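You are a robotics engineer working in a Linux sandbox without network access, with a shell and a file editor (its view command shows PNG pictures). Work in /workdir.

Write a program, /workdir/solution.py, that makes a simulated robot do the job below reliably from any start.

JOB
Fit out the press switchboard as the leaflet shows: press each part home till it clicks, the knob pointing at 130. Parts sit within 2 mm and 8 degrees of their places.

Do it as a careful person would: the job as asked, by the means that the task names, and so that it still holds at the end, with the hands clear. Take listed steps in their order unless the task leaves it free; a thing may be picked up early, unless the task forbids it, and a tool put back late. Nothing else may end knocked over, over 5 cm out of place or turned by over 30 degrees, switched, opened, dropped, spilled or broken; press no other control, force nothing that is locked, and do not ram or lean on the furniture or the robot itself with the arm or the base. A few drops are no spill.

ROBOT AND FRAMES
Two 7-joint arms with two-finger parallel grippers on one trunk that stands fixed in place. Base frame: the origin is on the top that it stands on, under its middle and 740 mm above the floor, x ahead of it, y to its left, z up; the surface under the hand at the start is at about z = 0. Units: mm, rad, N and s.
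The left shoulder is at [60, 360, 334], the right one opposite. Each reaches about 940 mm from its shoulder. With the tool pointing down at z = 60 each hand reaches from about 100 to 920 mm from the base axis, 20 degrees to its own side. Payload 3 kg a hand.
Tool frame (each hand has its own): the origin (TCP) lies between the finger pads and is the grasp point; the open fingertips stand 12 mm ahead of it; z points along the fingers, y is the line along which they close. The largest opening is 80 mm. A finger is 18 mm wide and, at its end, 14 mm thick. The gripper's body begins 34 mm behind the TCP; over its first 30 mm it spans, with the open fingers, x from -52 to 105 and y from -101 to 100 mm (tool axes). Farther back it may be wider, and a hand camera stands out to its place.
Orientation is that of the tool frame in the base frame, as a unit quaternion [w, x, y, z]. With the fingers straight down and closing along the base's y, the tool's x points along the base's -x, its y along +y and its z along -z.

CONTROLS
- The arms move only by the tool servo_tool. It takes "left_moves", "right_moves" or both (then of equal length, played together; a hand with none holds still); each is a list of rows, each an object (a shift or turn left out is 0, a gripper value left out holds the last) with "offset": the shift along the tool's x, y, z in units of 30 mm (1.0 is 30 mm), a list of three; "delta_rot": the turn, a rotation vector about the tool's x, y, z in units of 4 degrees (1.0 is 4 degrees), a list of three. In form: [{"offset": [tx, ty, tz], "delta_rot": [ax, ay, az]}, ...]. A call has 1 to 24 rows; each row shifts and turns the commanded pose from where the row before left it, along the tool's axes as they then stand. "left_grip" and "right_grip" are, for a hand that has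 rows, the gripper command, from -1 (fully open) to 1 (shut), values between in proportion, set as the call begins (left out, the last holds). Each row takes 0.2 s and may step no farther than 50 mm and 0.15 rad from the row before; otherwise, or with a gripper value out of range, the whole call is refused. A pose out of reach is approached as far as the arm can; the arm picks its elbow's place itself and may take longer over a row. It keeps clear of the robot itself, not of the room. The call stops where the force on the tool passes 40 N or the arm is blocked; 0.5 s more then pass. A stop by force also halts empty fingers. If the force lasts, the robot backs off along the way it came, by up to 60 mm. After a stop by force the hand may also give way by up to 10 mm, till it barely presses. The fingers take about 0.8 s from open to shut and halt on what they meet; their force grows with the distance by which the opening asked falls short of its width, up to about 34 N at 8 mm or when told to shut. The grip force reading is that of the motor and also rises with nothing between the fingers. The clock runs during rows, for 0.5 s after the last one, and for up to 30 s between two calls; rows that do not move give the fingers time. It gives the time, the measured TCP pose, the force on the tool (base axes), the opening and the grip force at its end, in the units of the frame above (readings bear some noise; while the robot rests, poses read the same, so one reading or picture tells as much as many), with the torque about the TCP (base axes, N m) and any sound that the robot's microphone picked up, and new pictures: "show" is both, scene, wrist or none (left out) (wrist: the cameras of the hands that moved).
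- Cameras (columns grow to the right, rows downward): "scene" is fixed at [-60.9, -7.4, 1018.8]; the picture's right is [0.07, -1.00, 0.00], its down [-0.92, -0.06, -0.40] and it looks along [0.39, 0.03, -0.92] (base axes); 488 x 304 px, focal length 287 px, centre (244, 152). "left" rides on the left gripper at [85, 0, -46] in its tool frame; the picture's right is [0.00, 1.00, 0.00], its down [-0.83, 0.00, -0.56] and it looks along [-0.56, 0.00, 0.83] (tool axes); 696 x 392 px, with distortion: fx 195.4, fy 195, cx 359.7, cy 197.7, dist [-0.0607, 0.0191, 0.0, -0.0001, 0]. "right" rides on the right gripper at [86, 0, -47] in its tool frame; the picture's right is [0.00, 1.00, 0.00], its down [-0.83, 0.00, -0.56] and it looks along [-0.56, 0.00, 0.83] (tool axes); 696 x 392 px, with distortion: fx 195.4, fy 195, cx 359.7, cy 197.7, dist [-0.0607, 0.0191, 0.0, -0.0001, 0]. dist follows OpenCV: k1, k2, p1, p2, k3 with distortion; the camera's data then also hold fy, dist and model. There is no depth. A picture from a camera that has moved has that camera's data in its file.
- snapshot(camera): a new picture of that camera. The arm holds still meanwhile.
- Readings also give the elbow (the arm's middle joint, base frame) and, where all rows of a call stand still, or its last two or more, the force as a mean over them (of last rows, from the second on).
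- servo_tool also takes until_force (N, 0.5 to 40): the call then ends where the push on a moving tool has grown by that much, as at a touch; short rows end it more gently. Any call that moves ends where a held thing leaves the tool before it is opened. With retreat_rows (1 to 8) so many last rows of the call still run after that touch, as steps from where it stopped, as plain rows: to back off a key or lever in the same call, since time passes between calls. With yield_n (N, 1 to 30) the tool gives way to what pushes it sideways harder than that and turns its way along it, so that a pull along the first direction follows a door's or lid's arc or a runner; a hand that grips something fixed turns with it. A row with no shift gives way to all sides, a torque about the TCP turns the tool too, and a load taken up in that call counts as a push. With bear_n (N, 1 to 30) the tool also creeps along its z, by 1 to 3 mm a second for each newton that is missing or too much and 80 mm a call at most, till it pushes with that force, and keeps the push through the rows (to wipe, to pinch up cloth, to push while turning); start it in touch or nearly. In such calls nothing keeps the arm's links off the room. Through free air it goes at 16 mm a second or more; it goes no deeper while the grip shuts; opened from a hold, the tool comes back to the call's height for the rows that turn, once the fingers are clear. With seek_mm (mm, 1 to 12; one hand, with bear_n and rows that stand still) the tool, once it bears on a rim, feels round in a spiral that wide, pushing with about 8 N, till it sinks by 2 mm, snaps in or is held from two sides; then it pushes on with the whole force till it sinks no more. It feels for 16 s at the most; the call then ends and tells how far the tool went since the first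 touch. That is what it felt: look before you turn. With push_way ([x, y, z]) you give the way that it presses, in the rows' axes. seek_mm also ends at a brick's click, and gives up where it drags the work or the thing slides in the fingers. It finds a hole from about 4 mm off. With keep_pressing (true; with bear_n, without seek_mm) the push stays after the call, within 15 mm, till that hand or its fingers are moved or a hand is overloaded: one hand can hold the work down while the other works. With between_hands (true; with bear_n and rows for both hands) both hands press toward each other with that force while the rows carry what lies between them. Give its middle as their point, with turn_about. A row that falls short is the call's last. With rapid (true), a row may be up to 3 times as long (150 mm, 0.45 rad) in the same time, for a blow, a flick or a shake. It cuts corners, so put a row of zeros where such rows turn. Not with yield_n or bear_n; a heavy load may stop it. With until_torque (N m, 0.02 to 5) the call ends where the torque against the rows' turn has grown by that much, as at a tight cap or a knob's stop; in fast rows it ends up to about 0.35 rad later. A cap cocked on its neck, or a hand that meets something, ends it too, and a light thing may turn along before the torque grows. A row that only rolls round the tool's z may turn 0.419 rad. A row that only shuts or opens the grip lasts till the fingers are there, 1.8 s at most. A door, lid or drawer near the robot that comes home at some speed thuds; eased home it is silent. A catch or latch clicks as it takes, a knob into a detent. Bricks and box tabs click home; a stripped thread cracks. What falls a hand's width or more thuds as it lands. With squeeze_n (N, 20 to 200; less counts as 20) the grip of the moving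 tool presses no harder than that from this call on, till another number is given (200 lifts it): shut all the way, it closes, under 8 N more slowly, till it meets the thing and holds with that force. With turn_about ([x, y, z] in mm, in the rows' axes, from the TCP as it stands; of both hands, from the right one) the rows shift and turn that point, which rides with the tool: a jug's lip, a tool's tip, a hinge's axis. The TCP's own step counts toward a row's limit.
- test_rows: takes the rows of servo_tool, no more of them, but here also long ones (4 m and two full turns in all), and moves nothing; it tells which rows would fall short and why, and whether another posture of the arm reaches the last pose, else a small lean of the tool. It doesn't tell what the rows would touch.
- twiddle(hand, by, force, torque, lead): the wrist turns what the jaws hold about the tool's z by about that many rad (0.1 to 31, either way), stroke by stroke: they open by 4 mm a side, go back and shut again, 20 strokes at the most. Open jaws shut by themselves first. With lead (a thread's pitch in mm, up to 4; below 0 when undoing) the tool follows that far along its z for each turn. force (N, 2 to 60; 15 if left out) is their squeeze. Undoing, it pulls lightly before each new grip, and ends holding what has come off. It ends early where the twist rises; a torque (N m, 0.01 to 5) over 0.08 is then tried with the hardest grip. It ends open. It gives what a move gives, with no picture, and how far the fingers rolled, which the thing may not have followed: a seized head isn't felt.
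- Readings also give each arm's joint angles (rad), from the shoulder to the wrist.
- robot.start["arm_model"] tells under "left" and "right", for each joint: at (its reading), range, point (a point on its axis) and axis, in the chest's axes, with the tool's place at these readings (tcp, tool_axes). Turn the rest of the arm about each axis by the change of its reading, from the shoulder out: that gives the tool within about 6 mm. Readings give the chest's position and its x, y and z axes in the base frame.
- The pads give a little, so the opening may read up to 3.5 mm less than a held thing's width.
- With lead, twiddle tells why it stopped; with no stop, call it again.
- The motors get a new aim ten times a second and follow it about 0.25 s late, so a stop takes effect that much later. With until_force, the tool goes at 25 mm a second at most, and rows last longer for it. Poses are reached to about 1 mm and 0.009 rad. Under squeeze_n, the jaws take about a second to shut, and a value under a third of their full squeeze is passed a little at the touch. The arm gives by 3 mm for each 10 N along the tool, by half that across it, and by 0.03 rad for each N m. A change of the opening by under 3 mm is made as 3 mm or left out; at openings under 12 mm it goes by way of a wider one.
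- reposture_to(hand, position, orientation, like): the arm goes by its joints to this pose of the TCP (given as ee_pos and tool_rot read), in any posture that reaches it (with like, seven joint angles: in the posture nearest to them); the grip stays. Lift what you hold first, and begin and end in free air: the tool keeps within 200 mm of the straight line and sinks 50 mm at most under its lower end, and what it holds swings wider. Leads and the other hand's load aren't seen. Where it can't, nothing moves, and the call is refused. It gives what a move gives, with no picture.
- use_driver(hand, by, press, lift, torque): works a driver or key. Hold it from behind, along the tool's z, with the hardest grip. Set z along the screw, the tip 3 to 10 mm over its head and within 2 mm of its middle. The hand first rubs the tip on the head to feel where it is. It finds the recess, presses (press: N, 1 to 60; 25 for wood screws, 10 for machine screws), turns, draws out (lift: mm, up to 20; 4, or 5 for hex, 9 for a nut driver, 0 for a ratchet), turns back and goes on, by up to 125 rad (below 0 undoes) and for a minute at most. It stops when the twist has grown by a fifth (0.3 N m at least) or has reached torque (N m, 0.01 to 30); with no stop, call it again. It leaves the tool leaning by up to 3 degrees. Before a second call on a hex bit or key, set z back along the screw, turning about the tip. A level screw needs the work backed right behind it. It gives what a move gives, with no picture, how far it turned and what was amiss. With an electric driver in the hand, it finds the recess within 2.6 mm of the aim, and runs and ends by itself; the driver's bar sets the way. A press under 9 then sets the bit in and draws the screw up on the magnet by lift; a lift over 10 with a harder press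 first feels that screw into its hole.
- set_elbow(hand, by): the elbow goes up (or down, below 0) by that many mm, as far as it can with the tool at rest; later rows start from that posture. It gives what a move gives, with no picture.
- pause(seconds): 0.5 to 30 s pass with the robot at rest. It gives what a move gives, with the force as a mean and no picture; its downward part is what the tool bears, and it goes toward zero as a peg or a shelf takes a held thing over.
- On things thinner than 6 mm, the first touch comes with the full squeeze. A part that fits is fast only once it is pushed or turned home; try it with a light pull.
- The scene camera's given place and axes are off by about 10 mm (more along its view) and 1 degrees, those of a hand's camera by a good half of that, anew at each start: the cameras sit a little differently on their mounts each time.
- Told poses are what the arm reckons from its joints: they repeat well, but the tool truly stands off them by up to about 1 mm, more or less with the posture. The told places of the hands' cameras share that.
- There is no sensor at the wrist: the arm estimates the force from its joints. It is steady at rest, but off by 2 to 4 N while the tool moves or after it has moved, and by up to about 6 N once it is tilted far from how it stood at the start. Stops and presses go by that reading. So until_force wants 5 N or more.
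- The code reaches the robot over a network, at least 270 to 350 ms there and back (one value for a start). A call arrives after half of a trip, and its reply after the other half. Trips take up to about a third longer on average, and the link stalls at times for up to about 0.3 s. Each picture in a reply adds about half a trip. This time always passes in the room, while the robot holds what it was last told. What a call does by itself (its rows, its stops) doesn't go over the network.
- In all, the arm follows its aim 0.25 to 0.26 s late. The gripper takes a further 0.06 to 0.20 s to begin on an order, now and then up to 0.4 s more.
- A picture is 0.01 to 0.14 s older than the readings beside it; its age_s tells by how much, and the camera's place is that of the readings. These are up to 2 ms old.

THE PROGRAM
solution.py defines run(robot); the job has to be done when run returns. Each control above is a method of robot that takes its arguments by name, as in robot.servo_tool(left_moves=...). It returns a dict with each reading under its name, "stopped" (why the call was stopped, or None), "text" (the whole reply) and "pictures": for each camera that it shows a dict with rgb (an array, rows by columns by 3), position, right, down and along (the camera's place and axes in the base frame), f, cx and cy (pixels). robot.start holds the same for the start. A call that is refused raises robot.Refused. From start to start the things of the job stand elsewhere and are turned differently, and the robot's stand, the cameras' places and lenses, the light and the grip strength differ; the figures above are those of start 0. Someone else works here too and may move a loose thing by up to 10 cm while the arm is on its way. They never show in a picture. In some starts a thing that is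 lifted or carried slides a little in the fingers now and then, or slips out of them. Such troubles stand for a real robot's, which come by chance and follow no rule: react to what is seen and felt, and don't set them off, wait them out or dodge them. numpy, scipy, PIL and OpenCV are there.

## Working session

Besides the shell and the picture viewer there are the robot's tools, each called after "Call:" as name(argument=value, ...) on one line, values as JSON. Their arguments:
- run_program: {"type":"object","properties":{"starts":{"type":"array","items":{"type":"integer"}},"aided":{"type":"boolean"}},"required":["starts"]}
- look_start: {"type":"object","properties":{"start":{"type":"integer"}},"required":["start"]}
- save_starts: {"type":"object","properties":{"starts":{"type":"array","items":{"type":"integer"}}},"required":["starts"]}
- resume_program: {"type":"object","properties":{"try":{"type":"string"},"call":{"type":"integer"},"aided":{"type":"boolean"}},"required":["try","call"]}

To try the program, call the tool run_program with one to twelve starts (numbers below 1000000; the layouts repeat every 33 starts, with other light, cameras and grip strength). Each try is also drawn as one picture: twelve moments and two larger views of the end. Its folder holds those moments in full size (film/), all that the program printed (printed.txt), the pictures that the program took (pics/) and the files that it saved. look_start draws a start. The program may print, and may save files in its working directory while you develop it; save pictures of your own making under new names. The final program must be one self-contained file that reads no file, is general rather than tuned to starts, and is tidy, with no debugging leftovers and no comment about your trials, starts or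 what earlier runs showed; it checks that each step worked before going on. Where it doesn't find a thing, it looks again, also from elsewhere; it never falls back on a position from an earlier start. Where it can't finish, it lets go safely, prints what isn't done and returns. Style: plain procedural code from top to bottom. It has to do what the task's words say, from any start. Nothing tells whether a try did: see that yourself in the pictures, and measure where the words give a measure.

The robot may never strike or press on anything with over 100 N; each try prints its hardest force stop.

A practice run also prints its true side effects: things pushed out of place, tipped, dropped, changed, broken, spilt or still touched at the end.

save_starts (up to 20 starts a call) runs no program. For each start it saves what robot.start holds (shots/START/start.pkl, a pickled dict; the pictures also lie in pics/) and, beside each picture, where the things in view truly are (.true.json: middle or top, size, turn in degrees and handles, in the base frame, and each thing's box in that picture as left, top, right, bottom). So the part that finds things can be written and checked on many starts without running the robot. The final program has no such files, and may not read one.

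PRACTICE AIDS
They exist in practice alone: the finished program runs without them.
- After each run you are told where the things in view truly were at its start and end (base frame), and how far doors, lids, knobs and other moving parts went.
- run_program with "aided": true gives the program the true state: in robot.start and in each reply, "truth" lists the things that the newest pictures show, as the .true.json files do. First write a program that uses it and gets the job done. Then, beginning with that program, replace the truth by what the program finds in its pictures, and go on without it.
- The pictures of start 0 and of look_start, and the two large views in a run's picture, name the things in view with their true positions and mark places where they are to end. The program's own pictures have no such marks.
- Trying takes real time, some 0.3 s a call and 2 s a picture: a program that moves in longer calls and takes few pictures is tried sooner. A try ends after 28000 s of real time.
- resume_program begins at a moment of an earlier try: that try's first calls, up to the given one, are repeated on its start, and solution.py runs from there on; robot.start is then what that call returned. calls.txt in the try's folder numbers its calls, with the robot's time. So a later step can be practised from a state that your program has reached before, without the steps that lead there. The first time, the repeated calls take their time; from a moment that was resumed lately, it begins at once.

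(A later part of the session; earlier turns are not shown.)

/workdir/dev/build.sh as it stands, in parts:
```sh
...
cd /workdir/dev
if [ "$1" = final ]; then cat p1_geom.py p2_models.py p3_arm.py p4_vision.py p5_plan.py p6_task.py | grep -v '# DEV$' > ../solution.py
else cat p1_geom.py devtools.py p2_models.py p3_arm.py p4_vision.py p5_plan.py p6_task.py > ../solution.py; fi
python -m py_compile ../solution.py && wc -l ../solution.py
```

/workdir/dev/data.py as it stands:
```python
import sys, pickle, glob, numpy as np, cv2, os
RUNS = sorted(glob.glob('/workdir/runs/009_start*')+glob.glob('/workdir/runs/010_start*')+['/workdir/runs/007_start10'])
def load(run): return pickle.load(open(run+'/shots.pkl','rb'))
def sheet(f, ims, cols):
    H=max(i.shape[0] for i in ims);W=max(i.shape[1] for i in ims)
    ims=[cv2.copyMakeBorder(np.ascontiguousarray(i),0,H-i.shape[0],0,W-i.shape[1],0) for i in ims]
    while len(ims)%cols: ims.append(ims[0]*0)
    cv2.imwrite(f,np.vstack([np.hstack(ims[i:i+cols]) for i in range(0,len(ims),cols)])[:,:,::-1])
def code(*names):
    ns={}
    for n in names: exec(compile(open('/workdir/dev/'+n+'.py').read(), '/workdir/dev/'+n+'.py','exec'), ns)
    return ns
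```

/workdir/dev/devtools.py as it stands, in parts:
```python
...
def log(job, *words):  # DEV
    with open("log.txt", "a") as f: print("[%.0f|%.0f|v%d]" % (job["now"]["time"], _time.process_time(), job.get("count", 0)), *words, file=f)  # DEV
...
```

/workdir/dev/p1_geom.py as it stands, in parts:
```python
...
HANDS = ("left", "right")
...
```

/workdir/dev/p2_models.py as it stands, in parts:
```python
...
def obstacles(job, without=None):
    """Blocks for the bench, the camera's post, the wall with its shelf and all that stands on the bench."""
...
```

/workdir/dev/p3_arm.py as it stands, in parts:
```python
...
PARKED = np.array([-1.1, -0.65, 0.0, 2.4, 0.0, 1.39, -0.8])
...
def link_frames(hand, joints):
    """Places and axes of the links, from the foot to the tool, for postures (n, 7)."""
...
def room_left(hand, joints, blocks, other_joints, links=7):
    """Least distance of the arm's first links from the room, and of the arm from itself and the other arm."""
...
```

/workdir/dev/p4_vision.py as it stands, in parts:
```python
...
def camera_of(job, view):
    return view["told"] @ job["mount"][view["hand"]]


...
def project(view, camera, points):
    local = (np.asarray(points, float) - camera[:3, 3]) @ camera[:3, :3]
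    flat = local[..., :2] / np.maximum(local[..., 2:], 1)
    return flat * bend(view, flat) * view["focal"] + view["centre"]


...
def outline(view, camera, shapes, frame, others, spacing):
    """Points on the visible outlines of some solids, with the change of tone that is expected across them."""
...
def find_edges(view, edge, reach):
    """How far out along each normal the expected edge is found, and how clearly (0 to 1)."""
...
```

```bash
cd /workdir; grep -n -i -m3 repost runs/011_start2/calls.txt | cut -c1-400; export OMP_NUM_THREADS=1 OPENBLAS_NUM_THREADS=1; cat > dev/lib.py <<'E'
import sys; sys.path.insert(0,'/workdir/dev')
from data import *
import time,re
globals().update(NS:=code('p1_geom','devtools','p2_models','p3_arm','p4_vision','p5_plan','p6_task'))
np.set_printoptions(precision=2,suppress=True,linewidth=170)
NS['log']=lambda job,*w: print(*w)
def stream(run):
    out=[None]
    with open(glob.glob('/workdir/runs/'+run)[0]+'/views.pkl','rb') as f:
        while True:
            try: v,j=pickle.load(f)
            except EOFError: return out
            v['rgb']=v['rgb'].astype(np.float32); j.update(failed=[],hands=HANDS,heard=[]); out.append((v,j))
def pic(v,text=''):
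    im=(255*(v['rgb']/255)**0.8).astype(np.uint8); cv2.putText(im,text,(3,16),0,.55,(255,255,0),1); return im
def overlay(job,view,shapes,frame,others,half=None,sc=2,reach=2,at=None,text=''):
    cam=camera_of(job,view); e=outline(view,cam,shapes,frame,others,2.5)
    im=(255*(view['rgb']/255)**0.75).astype(np.uint8); o=np.zeros(2)
    if half:
        c=np.round(project(view,cam,frame[:3,3] if at is None else at)); o=c-half
        im=cv2.getRectSubPix(im,(2*half+1,2*half+1),(float(c[0]),float(c[1])))
    im=cv2.resize(im,None,fx=sc,fy=sc,interpolation=cv2.INTER_CUBIC)
    if len(e['points']):
        off,cl=find_edges(view,e,reach)
        for p,a,b in zip(e['pixels'],off,cl):
            q=np.round((p-o+.5)*sc-.5).astype(int)
            cv2.circle(im,(int(q[0]),int(q[1])),0 if sc<3 else 1,(0,255,255) if abs(a)<0.7 and b>.25 else (255,0,255),-1)
    cv2.putText(im,text,(2,12),0,0.42,(255,255,0),1)
    return im
E
python - <<'E'
import sys; sys.path.insert(0,'/workdir/dev')
from lib import *
seen=set()
for run in ('011_start2','011_start17'):
    S=stream(run); job=S[-1][1]
    for l in open(f'runs/{run}/log.txt'):
        m=re.search(r'refused (\w+) \[(.*?)\] \[(.*?)\]',l)
        if not m or m.group(0) in seen: continue
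        seen.add(m.group(0)); h=m.group(1); a,b=[np.array(m.group(k).split(),float) for k in(2,3)]
        q=np.linspace(a,b,9); P=link_frames(h,q)[-1][0]
        r,s=room_left(h,q,obstacles(job),PARKED)
        print(run[-2:],h,P[0].round(),P[-1].round(),'stray %.0f sink %.0f'%(np.linalg.norm(P-np.linspace(P[0],P[-1],9),axis=1).max(),min(P[0,2],P[-1,2])-P[:,2].min()),'room',r[[0,4,8]].round(),'self',s[[0,4,8]].round(),'dq %.1f'%abs(a-b).max(), b)
S=stream('011_start17')
sheet('tmp/a.png',[pic(S[k][0],str(k)) for k in (53,54,65,66,68,69)],2)
E
```

```text
2:2 4.2 s reposture_to
3:3 7.2 s reposture_to
4:4 9.2 s reposture_to
t2 left [ 343. -367.  207.] [ 382. -443.  250.] stray 29 sink 7 room [60. 60. 53.] self [ 90. 113.  75.] dq 1.0 [ 1.2  0.9  0.   1.1 -0.2  0.6  2. ]
t2 left [ 416. -409.  195.] [ 186. -260.  120.] stray 22 sink 0 room [60. 48. 60.] self [138.  78.  39.] dq 0.8 [ 1.1  0.6  0.2  1.8  0.4  0.9 -2.3]
t2 left [ 406. -191.  207.] [ 256. -281.  117.] stray 7 sink 0 room [60. 60. 24.] self [173. 100.  67.] dq 0.9 [1.2 0.7 0.  1.6 0.4 1.  1.8]
t2 left [ 363. -276.   97.] [ 296. -304.  285.] stray 7 sink 0 room [24. 43. 57.] self [103.  72.  15.] dq 0.3 [ 1.3  0.5 -0.1  1.5  0.1  1.1  1.8]
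t2 left [ 296. -304.  285.] [ 227. -274.   98.] stray 11 sink 0 room [57. 56. 51.] self [15. 11. 62.] dq 1.0 [1.1 0.8 0.1 1.5 0.5 1.2 0.8]
t2 left [ 291. -275.  125.] [ 281. -418.  256.] stray 13 sink 0 room [34. 60. 60.] self [82. 47. 26.] dq 0.7 [0.8 0.8 0.6 1.4 0.1 0.6 0.3]
t2 left [ 291. -275.  125.] [ 313. -404.  216.] stray 10 sink 0 room [34. 57. 60.] self [82. 68. 70.] dq 0.9 [0.9 0.8 0.4 1.4 0.4 0.6 0.1]
t2 left [ 291. -275.  125.] [ 336. -397.  233.] stray 11 sink 0 room [34. 60. 60.] self [82. 74. 83.] dq 0.8 [0.8 0.8 0.5 1.4 0.2 0.6 0.2]
t2 left [ 291. -275.  125.] [ 340. -396.  231.] stray 11 sink 0 room [34. 60. 60.] self [82. 76. 83.] dq 0.7 [0.8 0.8 0.5 1.4 0.1 0.6 0.3]
t2 left [ 294. -272.  151.] [ 194. -255.  117.] stray 4 sink 0 room [60. 60. 60.] self [101.  80.  38.] dq 0.7 [ 1.1  0.6  0.2  1.8  0.3  0.9 -2.3]
t2 left [ 294. -272.  151.] [ 256. -281.  117.] stray 8 sink 0 room [60. 60. 24.] self [101.  62.  67.] dq 3.4 [1.2 0.7 0.  1.6 0.4 1.  1.8]
t2 left [ 309. -213.  167.] [ 234. -274.  125.] stray 2 sink 0 room [60. 60. 60.] self [85. 82. 45.] dq 1.0 [1.1 0.7 0.1 1.6 0.5 1.1 0.9]
t2 left [ 176. -268.   83.] [ 273. -432.  247.] stray 22 sink 0 room [59. 60. 60.] self [23. 27. 25.] dq 0.8 [0.9 0.8 0.5 1.4 0.2 0.5 0.2]
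t2 left [ 176. -268.   83.] [ 316. -424.  292.] stray 25 sink 0 room [59. 60. 60.] self [23. 20. 44.] dq 0.9 [1.  0.7 0.3 1.4 0.5 0.5 0.1]
t2 left [ 176. -268.   83.] [ 274. -437.  324.] stray 27 sink 0 room [59. 60. 60.] self [23. -2.  8.] dq 0.8 [0.9 0.7 0.5 1.4 0.3 0.5 0.2]
t2 right [ 299. -146.  109.] [ 401. -343.  133.] stray 56 sink 0 room [60. 60. 26.] self [117. 166. 164.] dq 2.9 [ 2.1 -0.7 -1.7  2.6 -1.3  1.7 -3.3]
t2 right [ 508. -341.  277.] [ 257. -122.  110.] stray 46 sink 0 room [60. 60. 60.] self [221. 175.  96.] dq 0.6 [-1.1  0.8  1.6  2.9 -1.3  0.8  0.9]
t2 left [ 334. -310.  228.] [ 325. -399.  131.] stray 15 sink 0 room [60. 58. 29.] self [57. 62. 63.] dq 0.7 [ 1.2  0.9  0.1  1.6  0.3 -0.2 -0.4]
t2 left [ 334. -310.  228.] [ 314. -405.  134.] stray 17 sink 0 room [60. 59. 31.] self [57. 60. 55.] dq 0.8 [ 1.2  0.9  0.1  1.6  0.2 -0.2 -0.3]
t2 left [ 334. -310.  228.] [ 325. -399.  131.] stray 15 sink 0 room [60. 57. 26.] self [57. 62. 63.] dq 0.7 [ 1.2  0.9  0.1  1.6  0.3 -0.2 -0.3]
t2 left [ 334. -310.  228.] [ 335. -392.  128.] stray 13 sink 0 room [60. 56. 20.] self [57. 62. 71.] dq 0.6 [ 1.2  0.9  0.1  1.6  0.4 -0.2 -0.4]
t2 right [ -69. -699.  956.] [ 330. -826.  528.] stray 86 sink 0 room [60. 60. 60.] self [291. 345. 302.] dq 0.8 [-1.1 -0.4 -0.1  2.3 -1.8  0.  -1.1]
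t2 right [-183. -796.  853.] [ 291. -877.  417.] stray 98 sink 0 room [60. 60. 60.] self [341. 362. 295.] dq 0.8 [-1.1 -0.2 -0.2  2.3 -1.8 -0.  -1.1]
17 left [ 323. -320.  185.] [ 361. -320.  136.] stray 8 sink 0 room [60. 60. 60.] self [ 83.  85. 115.] dq 1.3 [ 1.2  0.8 -0.1  1.4  0.3  0.9  1.8]
17 left [ 304. -450.  327.] [ 285. -405.  180.] stray 7 sink 0 room [60. 60. 60.] self [79. 66. 68.] dq 1.0 [ 0.8  0.9  0.6  1.4 -0.2  0.6 -1.4]
17 left [ 304. -450.  327.] [ 294. -401.  138.] stray 17 sink 0 room [60. 60. 60.] self [79. 55. 46.] dq 0.8 [ 1.1  0.9  0.2  1.3  0.1  0.7 -3.2]
17 left [ 304. -450.  327.] [ 235. -388.  157.] stray 28 sink 0 room [60. 60. 45.] self [ 79. -13.  12.] dq 3.4 [1.2 0.8 0.1 1.4 0.5 0.8 1. ]
17 left [ 304. -450.  327.] [ 278. -401.  152.] stray 14 sink 0 room [60. 60. 47.] self [79. 31. 36.] dq 4.4 [1.2 1.  0.1 1.  0.1 1.1 2. ]
17 left [ 304. -450.  327.] [ 335. -406.  145.] stray 32 sink 0 room [60. 60. 53.] self [79. 39. 71.] dq 2.4 [ 1.2  0.9  0.   1.3  0.5  0.6 -0. ]
17 left [ 304. -450.  327.] [ 247. -399.  109.] stray 16 sink 0 room [60. 60. 60.] self [79. 74. 59.] dq 0.5 [ 1.1  1.3  0.4  0.6 -0.   1.4 -2.1]
17 left [ 304. -450.  327.] [ 272. -442.  260.] stray 9 sink 0 room [60. 60. 60.] self [79. 13.  0.] dq 3.1 [1.  0.8 0.4 1.3 0.  0.6 0.7]
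17 left [ 304. -450.  327.] [ 265. -407.  119.] stray 30 sink 0 room [60. 60. 60.] self [79. 37. 36.] dq 1.0 [ 0.7  1.4  1.2  1.  -1.   1.2 -3.4]
17 right [521.  95. 331.] [ 378. -352.   68.] stray 106 sink 0 room [60. 13. 25.] self [247. 284. 147.] dq 2.4 [-0.2  0.1  0.1  2.8  1.   0.6  0.5]
```

View /workdir/tmp/a.png

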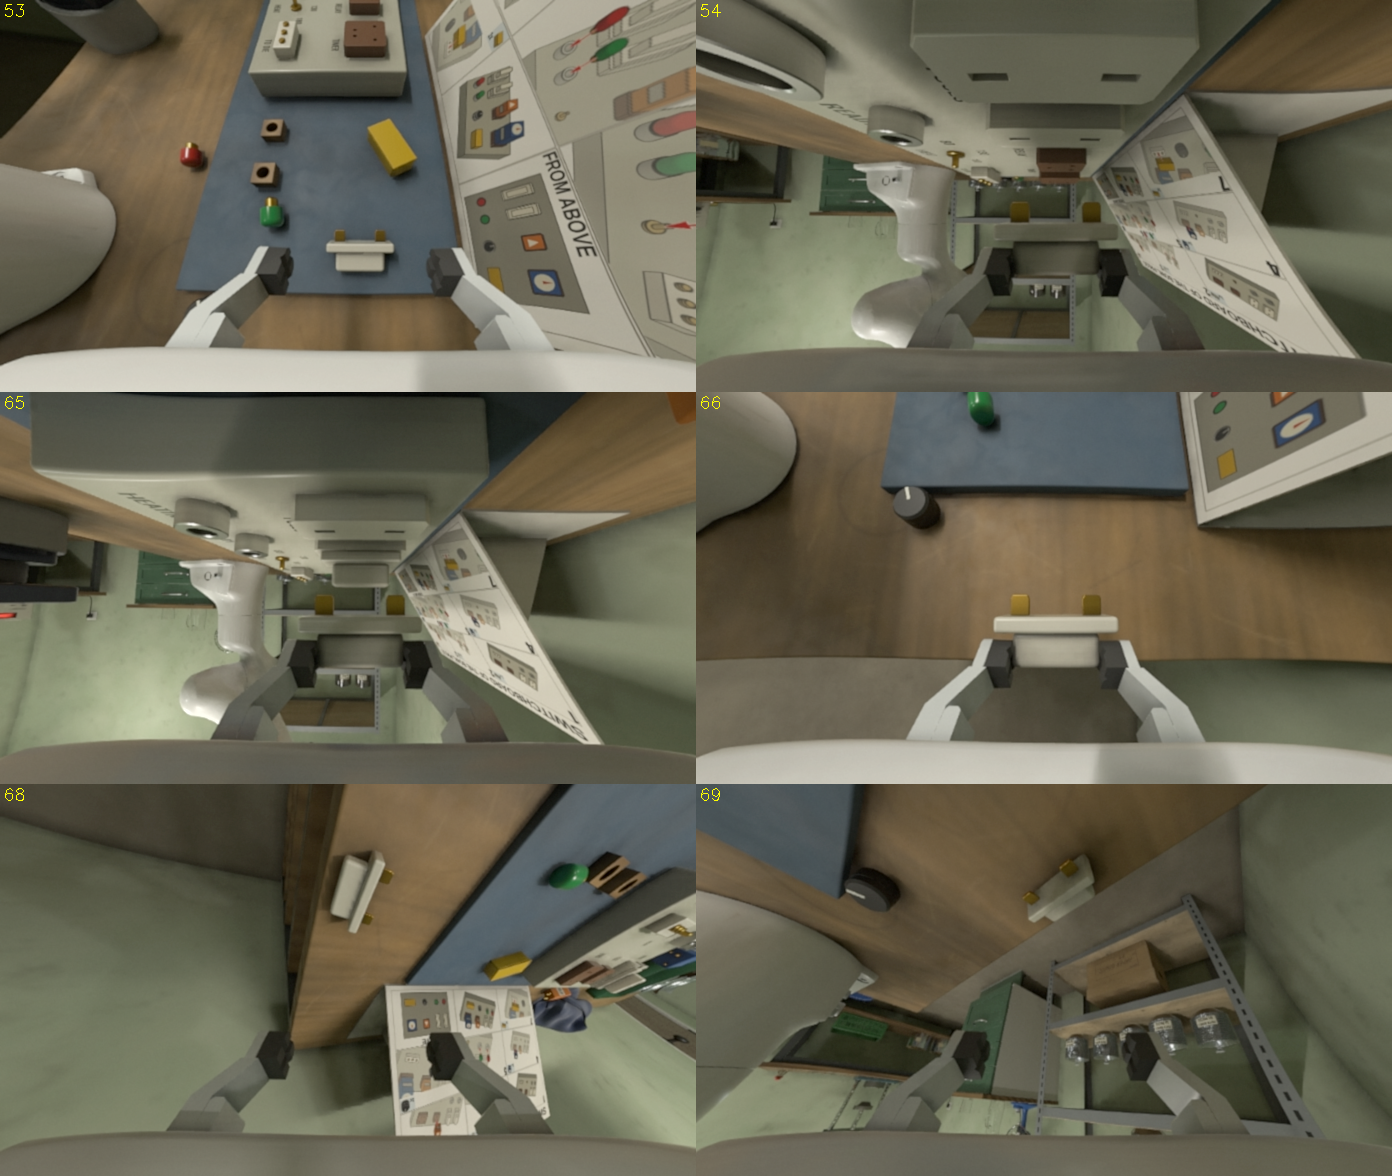

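```bash
cd /workdir && wc -l dev/*.py && cat dev/build.sh
```

```text
    24 dev/base0.py
    57 dev/collect.py
    12 dev/data.py
    18 dev/devtools.py
    62 dev/g0.py
    29 dev/lib.py
    17 dev/mont.py
    98 dev/p1_geom.py
   153 dev/p2_models.py
   290 dev/p3_arm.py
   418 dev/p4_vision.py
   209 dev/p5_plan.py
   372 dev/p6_task.py
    47 dev/vt.py
    84 dev/x0.py
  1890 total
#!/bin/bash
cd /workdir/dev
if [ "$1" = final ]; then cat p1_geom.py p2_models.py p3_arm.py p4_vision.py p5_plan.py p6_task.py | grep -v '# DEV$' > ../solution.py
else cat p1_geom.py devtools.py p2_models.py p3_arm.py p4_vision.py p5_plan.py p6_task.py > ../solution.py; fi
python -m py_compile ../solution.py && wc -l ../solution.py
```

```bash
cd /workdir && cat dev/p1_geom.py dev/devtools.py dev/p2_models.py
```

```text
"""Fit out the press switchboard: two fuse carriers, relay, timer, two lamps, knob and cover.

The hand cameras are calibrated on the switchboard. Then, in the leaflet's order, each part is located by
fitting its shape to pictures, taken in a grip that lets it be turned upright, measured again in the hand,
felt into its socket, pressed home and checked. A part that no grip can bring there is first laid down anew.
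Lengths are in mm, angles in rad, poses are 4 x 4 matrices.
"""
import functools
import itertools

import cv2
import numpy as np
from scipy.spatial import ConvexHull, cKDTree
from scipy.spatial.transform import Rotation

HANDS = ("left", "right")
UP = np.array([0.0, 0.0, 1.0])


# ---------------------------------------------------------------- poses

def unit(v):
    v = np.asarray(v, float)
    return v / np.maximum(np.linalg.norm(v, axis=-1, keepdims=True), 1e-12)


def turn(vector):
    return Rotation.from_rotvec(vector).as_matrix()


def turn_vector(rot):
    return Rotation.from_matrix(rot).as_rotvec()


def about(axis, angle):
    """Turns about x (0), y (1) or z (2), for one angle or an array of them."""
    c, s = np.cos(angle), np.sin(angle)
    i, j = (axis + 1) % 3, (axis + 2) % 3
    rot = np.zeros(np.shape(angle) + (3, 3))
    rot[..., axis, axis] = 1
    rot[..., i, i], rot[..., i, j], rot[..., j, i], rot[..., j, j] = c, -s, s, c
    return rot


def pose(position=(0, 0, 0), rot=None):
    out = np.eye(4)
    out[:3, 3] = position
    if rot is not None:
        out[:3, :3] = rot
    return out


def inverse(a):
    return pose(-a[:3, :3].T @ a[:3, 3], a[:3, :3].T)


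def carry(a, points):
    return np.asarray(points, float) @ a[:3, :3].T + a[:3, 3]


def shifted(a, by):
    return pose(a[:3, 3] + by, a[:3, :3])


def gap(a, b):
    """Distance and angle between two poses."""
    return np.linalg.norm(a[:3, 3] - b[:3, 3]), np.linalg.norm(turn_vector(a[:3, :3].T @ b[:3, :3]))


def lattice(*axes):
    return np.array(list(itertools.product(*axes)), float)


def block(low, high, frame=None):
    """A box-shaped obstacle: its pose and half sizes."""
    low, high = np.array(low, float), np.array(high, float)
    middle = pose((low + high) / 2)
    return (middle if frame is None else frame @ middle), (high - low) / 2


def clearance(points, blocks, radii=0.0, far=60.0):
    """For point sets (..., n, 3), the least distance of each set from the blocks, up to far."""
    flat = points.reshape(-1, 3).astype(np.float32)
    reach = far + np.max(radii)
    least = np.full(len(flat), reach, np.float32)
    low, high = flat.min(0) - reach, flat.max(0) + reach
    for frame, half in blocks:
        span = np.abs(frame[:3, :3]) @ half
        if np.any(frame[:3, 3] - span > high) or np.any(frame[:3, 3] + span < low):
            continue
        local = frame[:3, :3].T.astype(np.float32) @ flat.T
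        local -= (frame[:3, 3] @ frame[:3, :3]).astype(np.float32)[:, None]
        over = np.abs(local) - half.astype(np.float32)[:, None]
        inside = np.minimum(over.max(0), 0)
        np.maximum(over, 0, out=over)
        np.minimum(least, np.sqrt((over * over).sum(0)) + inside, out=least)
    return np.minimum((least.reshape(points.shape[:-1]) - radii).min(-1), far)



import pickle, time as _time  # DEV
np.set_printoptions(precision=1, suppress=True, linewidth=170)  # DEV
NAMES = {'fuse': 'fuse', 'relay': 'relay', 'timer': 'timer', 'red lamp': 'red pilot', 'green lamp': 'green pilot', 'knob': 'knob', 'cover': 'cover'}  # DEV
def log(job, *words):  # DEV
    with open("log.txt", "a") as f: print("[%.0f|%.0f|v%d]" % (job["now"]["time"], _time.process_time(), job.get("count", 0)), *words, file=f)  # DEV
def keep_view(job, view):  # DEV
    job["count"] = job.get("count", 0) + 1  # DEV
    with open("views.pkl", "ab") as f: pickle.dump(({**view, "rgb": view["rgb"].astype(np.uint8)}, {k: job[k] for k in ("board", "mount", "shift", "held", "now", "aim", "camera to tool")} | {"parts": [{k: v for k, v in p.items() if k != "views"} for p in job["parts"]], "now": {k: v for k, v in job["now"].items() if k != "pictures"}}), f)  # DEV
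def brief(a, b):  # DEV
    return "%s %s" % (a[:3, 3] - b[:3, 3], np.degrees(turn_vector(a[:3, :3] @ b[:3, :3].T)))  # DEV
def describe(job, w):  # DEV
    f = lambda t: '%s%.0f' % ('c' if t[2, 0] < 0 else 'b', np.degrees(np.arccos(-t[2, 2]))) if t is not None else '-'  # DEV
    if not w: return "none"  # DEV
    b = w['target'] @ w['grasp']['tool']  # DEV
    s = '%s w%.0f cost %.1f %s>%s az%.0f' % (w['hand'], w['grasp']['width'], w['cost'], f(w['pick']), f(b), np.degrees(np.arctan2(-b[1, 2], -b[0, 2])))  # DEV
    return s + (' lay %s %s THEN %s' % (carry(inverse(job['board']), w['target'][:3, 3]).round(), -w['target'][2, :3], describe(job, w['onward'])) if 'onward' in w else '')  # DEV

# ---------------------------------------------------------------- shapes

def solid(points, colour):
    """A convex solid of one colour."""
    hull = ConvexHull(points)
    points = np.asarray(points, float)[hull.vertices]
    middle = (points.min(0) + points.max(0)) / 2
    return {"points": points, "planes": np.unique(hull.equations.round(5), axis=0), "colour": colour,
            "middle": middle, "radius": np.linalg.norm(points - middle, axis=1).max()}


def box(x, y, z0, z1, colour, at=(0, 0), edge=0.0):
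    """A box of x by y between two heights, its edges rounded by edge."""
    core = lattice((edge - x / 2, x / 2 - edge), (edge - y / 2, y / 2 - edge), (z0 + edge, z1 - edge))
    bulge = unit([way for way in lattice(*[(-1, 0, 1)] * 3) if way.any()]) * edge * 1.03
    return solid((core[:, None] + bulge).reshape(-1, 3) + [*at, 0], colour)


def prism(outline, z0, z1, colour, at=(0, 0)):
    return solid([[x + at[0], y + at[1], z] for x, y in outline for z in (z0, z1)], colour)


def lathe(profile, colour, at=(0, 0), sides=24):
    """A round solid from (diameter, height) pairs."""
    angles = np.arange(sides) * 2 * np.pi / sides
    grow = 2 / (1 + np.cos(np.pi / sides))
    return solid([[at[0] + grow * d / 2 * np.cos(a), at[1] + grow * d / 2 * np.sin(a), z]
                  for d, z in profile for a in angles], colour)


def bevelled(x, y, cut=3.5):
    return [(sx * (x / 2 - a), sy * (y / 2 - cut + a)) for sx in (-1, 1) for sy in (-1, 1) for a in (0, cut)]


def pins(places):
    return [lathe([(3.6, 0), (3.6, -10), (2.4, -11)], "brass", at, 8) for at in places]


def lamp(colour):
    return [lathe([(22, 0), (20.3, 13.5), (18, 16.5), (13, 18)], colour), lathe([(12.2, 0), (12.2, -9.5), (10, -11)], "brass")]


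# Each part in its own frame: the origin on the face that it sits on, the axes those of the switchboard.
RELAY_PINS, TIMER_PINS = [(10, 8), (10, -8), (-10, 0)], [(12, 13), (12, -13), (-12, 6), (-12, -6)]
SHAPES = {
    "fuse": [box(60, 24, 0, 8, "white", edge=1.5), box(44, 14.4, 5, 26, "white", edge=2.5)]
    + [box(9.6, 2.2, -11, 0, "brass", (x, 0), 0.6) for x in (-19, 19)],
    "relay": [box(36, 30, 0, 42, "orange", edge=2), prism([(10.5, 0), (-8.5, 9), (-8.5, -9)], 41.5, 42.4, "white"),
              box(0.7, 24, 15, 27, "label", (-17.9, 0))] + pins(RELAY_PINS),
    "timer": [box(44, 44, 0, 56, "blue", edge=2), lathe([(33, 55.5), (33, 56.3)], "white"),
              prism([(15.7, 0), (-0.8, 2.9), (-0.8, -2.9)], 56, 56.5, "red"), box(0.7, 36, 22, 34, "label", (-21.9, 0))]
    + pins(TIMER_PINS),
    "red lamp": lamp("red"),
    "green lamp": lamp("green"),
    "knob": [lathe([(32, 0.2), (32, 12), (30, 18.5), (28, 19.7)], "black"), lathe([(27, 19), (27, 20)], "face"),
             lathe([(31, 0), (31, 1)], "face"), box(11.7, 2.6, 19, 20.3, "white", (7.8, 0)),
             lathe([(6.6, -0.1), (6.6, 1)], "hole", sides=12)],
    "cover": [box(29, 59, 0, 22, "yellow", edge=0.6)]}
ROUND = ("red lamp", "green lamp", "knob")
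HULLS = {kind: solid(np.vstack([shape["points"] for shape in shapes]), None) for kind, shapes in SHAPES.items()}
# How each part shows from afar: its hue, the height of its middle and its area.
LOOKS = {"fuse": ("grey", 21, 1150), "relay": ("orange", 25, 1650), "timer": ("blue", 34, 2400),
         "red lamp": ("red", 18, 350), "green lamp": ("green", 18, 400), "knob": ("grey", 17, 520),
         "cover": ("yellow", 23, 1900)}
# The directions, in a part's own frame, that point down when it lies on a flat top.
SIDES = [(1, 0, 0), (-1, 0, 0), (0, 1, 0), (0, -1, 0)]
RESTS = {"fuse": [(0, 0.961, 0.276), (0, -0.961, 0.276), (0, 0, 1)], "relay": SIDES + [(0, 0, 1)],
         "timer": SIDES + [(0, 0, 1), (0, 0, -1)], "red lamp": [(0.998, 0, 0.07), (0, 0, 1)],
         "green lamp": [(0.998, 0, 0.07), (0, 0, 1)], "knob": [(1, 0, 0), (0, 0, 1), (0, 0, -1)],
         "cover": SIDES + [(0, 0, 1), (0, 0, -1)]}

# The switchboard's frame lies on the table under its middle. The seats stand in the leaflet's order.
SEATS = [("fuse", (40, 62, 66)), ("fuse", (40, 112, 66)), ("relay", (45, -10, 66)), ("timer", (45, -92, 66)),
         ("red lamp", (-48, 112, 65)), ("green lamp", (-48, 62, 65)), ("knob", (-52, -10, 54)),
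         ("cover", (-52, -92, 52))]
MAT_TOP, STAND_TOP, PANEL_TOP, SOCKET_TOP = 12.0, 26.0, 52.0, 66.0
STANDS = [(36, 30, (60, 300)), (44, 44, (60, 210)), (64, 26, (-55, 205)), (64, 26, (-55, 270)),
          (24, 24, (-65, -200)), (24, 24, (-65, -260))]
SLOTS = [(40 + x, y) for y in (62, 112) for x in (-19, 19)]
HOLES = [(45 + x, y - 10) for x, y in RELAY_PINS] + [(45 + x, y - 92) for x, y in TIMER_PINS]
PANEL = box(190, 280, MAT_TOP - 1, PANEL_TOP, "panel", edge=3)
FITTINGS = ([prism(bevelled(68, 28), PANEL_TOP, SOCKET_TOP, "white", (40, y)) for y in (62, 112)]
            + [prism(bevelled(42, 36), PANEL_TOP, SOCKET_TOP, "brown", (45, -10)),
               prism(bevelled(50, 50), PANEL_TOP, SOCKET_TOP, "brown", (45, -92)),
               box(21.5, 50, PANEL_TOP, 66, "white", (-52, -92), 1),
               lathe([(6, PANEL_TOP), (6, 64.5)], "brass", (-52, -10))]
            + [lathe([(24, PANEL_TOP), (24, 65)], "panel", (-48, y)) for y in (62, 112)])
MARKS = ([box(10.5, 3, 65.5, 66.1, "hole", at) for at in SLOTS]
         + [lathe([(4, 65.5), (4, 66.1)], "hole", at, 10) for at in HOLES]
         + [lathe([(13.6, 64.5), (13.6, 65.4)], "hole", (-48, y)) for y in (62, 112)]
         + [lathe([(15.6, PANEL_TOP), (15.6, 54.2)], "brass", (-52, -10))]
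         + [lathe([(8.2, 66), (8.2, 67.6)], "brass", (-52, y - 92), 12) for y in (-16, 0, 16)])
SWITCHBOARD = [PANEL] + FITTINGS + MARKS
UNDERLAY = [box(280, 760, 0, MAT_TOP, "mat")] + [box(x, y, MAT_TOP, STAND_TOP, "wood", at) for x, y, at in STANDS]
LEAFLET = solid(carry(pose([142, 0, 0], about(1, np.radians(27))), lattice((0, 5), (-480, 60), (0, 300))), "label")
KEEP_OUT = [((-158, 490, 0), (188, 835, 41)), ((190, 205, 0), (380, 245, 48)), ((150, 242, 0), (380, 290, 74)),
            ((147, 285, 0), (380, 350, 90)), ((166, 345, 0), (380, 405, 96)), ((198, 345, 0), (380, 465, 120))]


def middle_of(kind, at):
    return carry(at, HULLS[kind]["middle"])


def rest_ways(kind, down):
    """The part's resting directions; those of a round part turned toward a given one."""
    spin = about(2, np.arctan2(down[1], down[0]) if kind in ROUND else 0.0)
    return unit(RESTS[kind]) @ spin.T


def ground_under(board, place):
    on_mat = np.all(np.abs(carry(inverse(board), place)[:2]) < [140, 380])
    return carry(board, carry(inverse(board), place) * [1, 1, 0] + [0, 0, MAT_TOP * on_mat])[2]


def laid(kind, rot, down, place, ground):
    """The pose nearest to rot in which a direction of the part points down, its middle over a place on the ground."""
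    rot = Rotation.align_vectors([-UP], [rot @ down])[0].as_matrix() @ rot
    origin = place - rot @ HULLS[kind]["middle"]
    return pose([origin[0], origin[1], ground + (HULLS[kind]["points"] @ down).max()], rot)


def bounds(shape, frame):
    return block(shape["points"].min(0), shape["points"].max(0), frame)


def part_blocks(kind, at):
    return [bounds(shape, at) for shape in SHAPES[kind] if np.ptp(shape["points"], axis=0).min() > 1.5]


def obstacles(job, without=None):
    """Blocks for the bench, the camera's post, the wall with its shelf and all that stands on the bench."""
    blocks = [block([-300, -1500, -60], [900, 1500, 0]), block([-110, -45, 0], [85, 45, 120]),
              block([-200, -25, 0], [10, 35, 1100])]
    if job["board"] is None:
        return blocks + [block([150, -1500, 0], [900, 1500, 130]), block([540, -1500, 0], [900, 1500, 270]),
                         block([670, -1500, 0], [900, 1500, 900]), block([360, -1500, 665], [900, 1500, 900])]
    board = job["board"]
    blocks += [block([355, -1500, 0], [500, 1500, 1200], board), block([50, -510, 665], [400, 510, 1000], board)]
    bracket = board @ pose([150, 0, 667], about(1, np.radians(35)))
    blocks += [block([0, y - 30, -10], [280, y + 30, 100], bracket) for y in (-378, 378)]
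    blocks += [bounds(shape, board) for shape in UNDERLAY + [PANEL] + FITTINGS]
    leaflet = board @ pose([142, 0, 0], about(1, np.radians(27)))
    blocks += [block([0, -480, 0], [60, 60, 300], leaflet)] + [block(low, high, board) for low, high in KEEP_OUT]
    for part in job["parts"]:
        if part is not without and part["pose"] is not None:
            blocks += part_blocks(part["kind"], part["pose"])
    return blocks


def airspace(job):
    """The obstacles for moves through the air: also a layer in which a loose part might lie anywhere."""
    return obstacles(job) + [block([-300, -1500, -60], [900, 1500, 75])]
```

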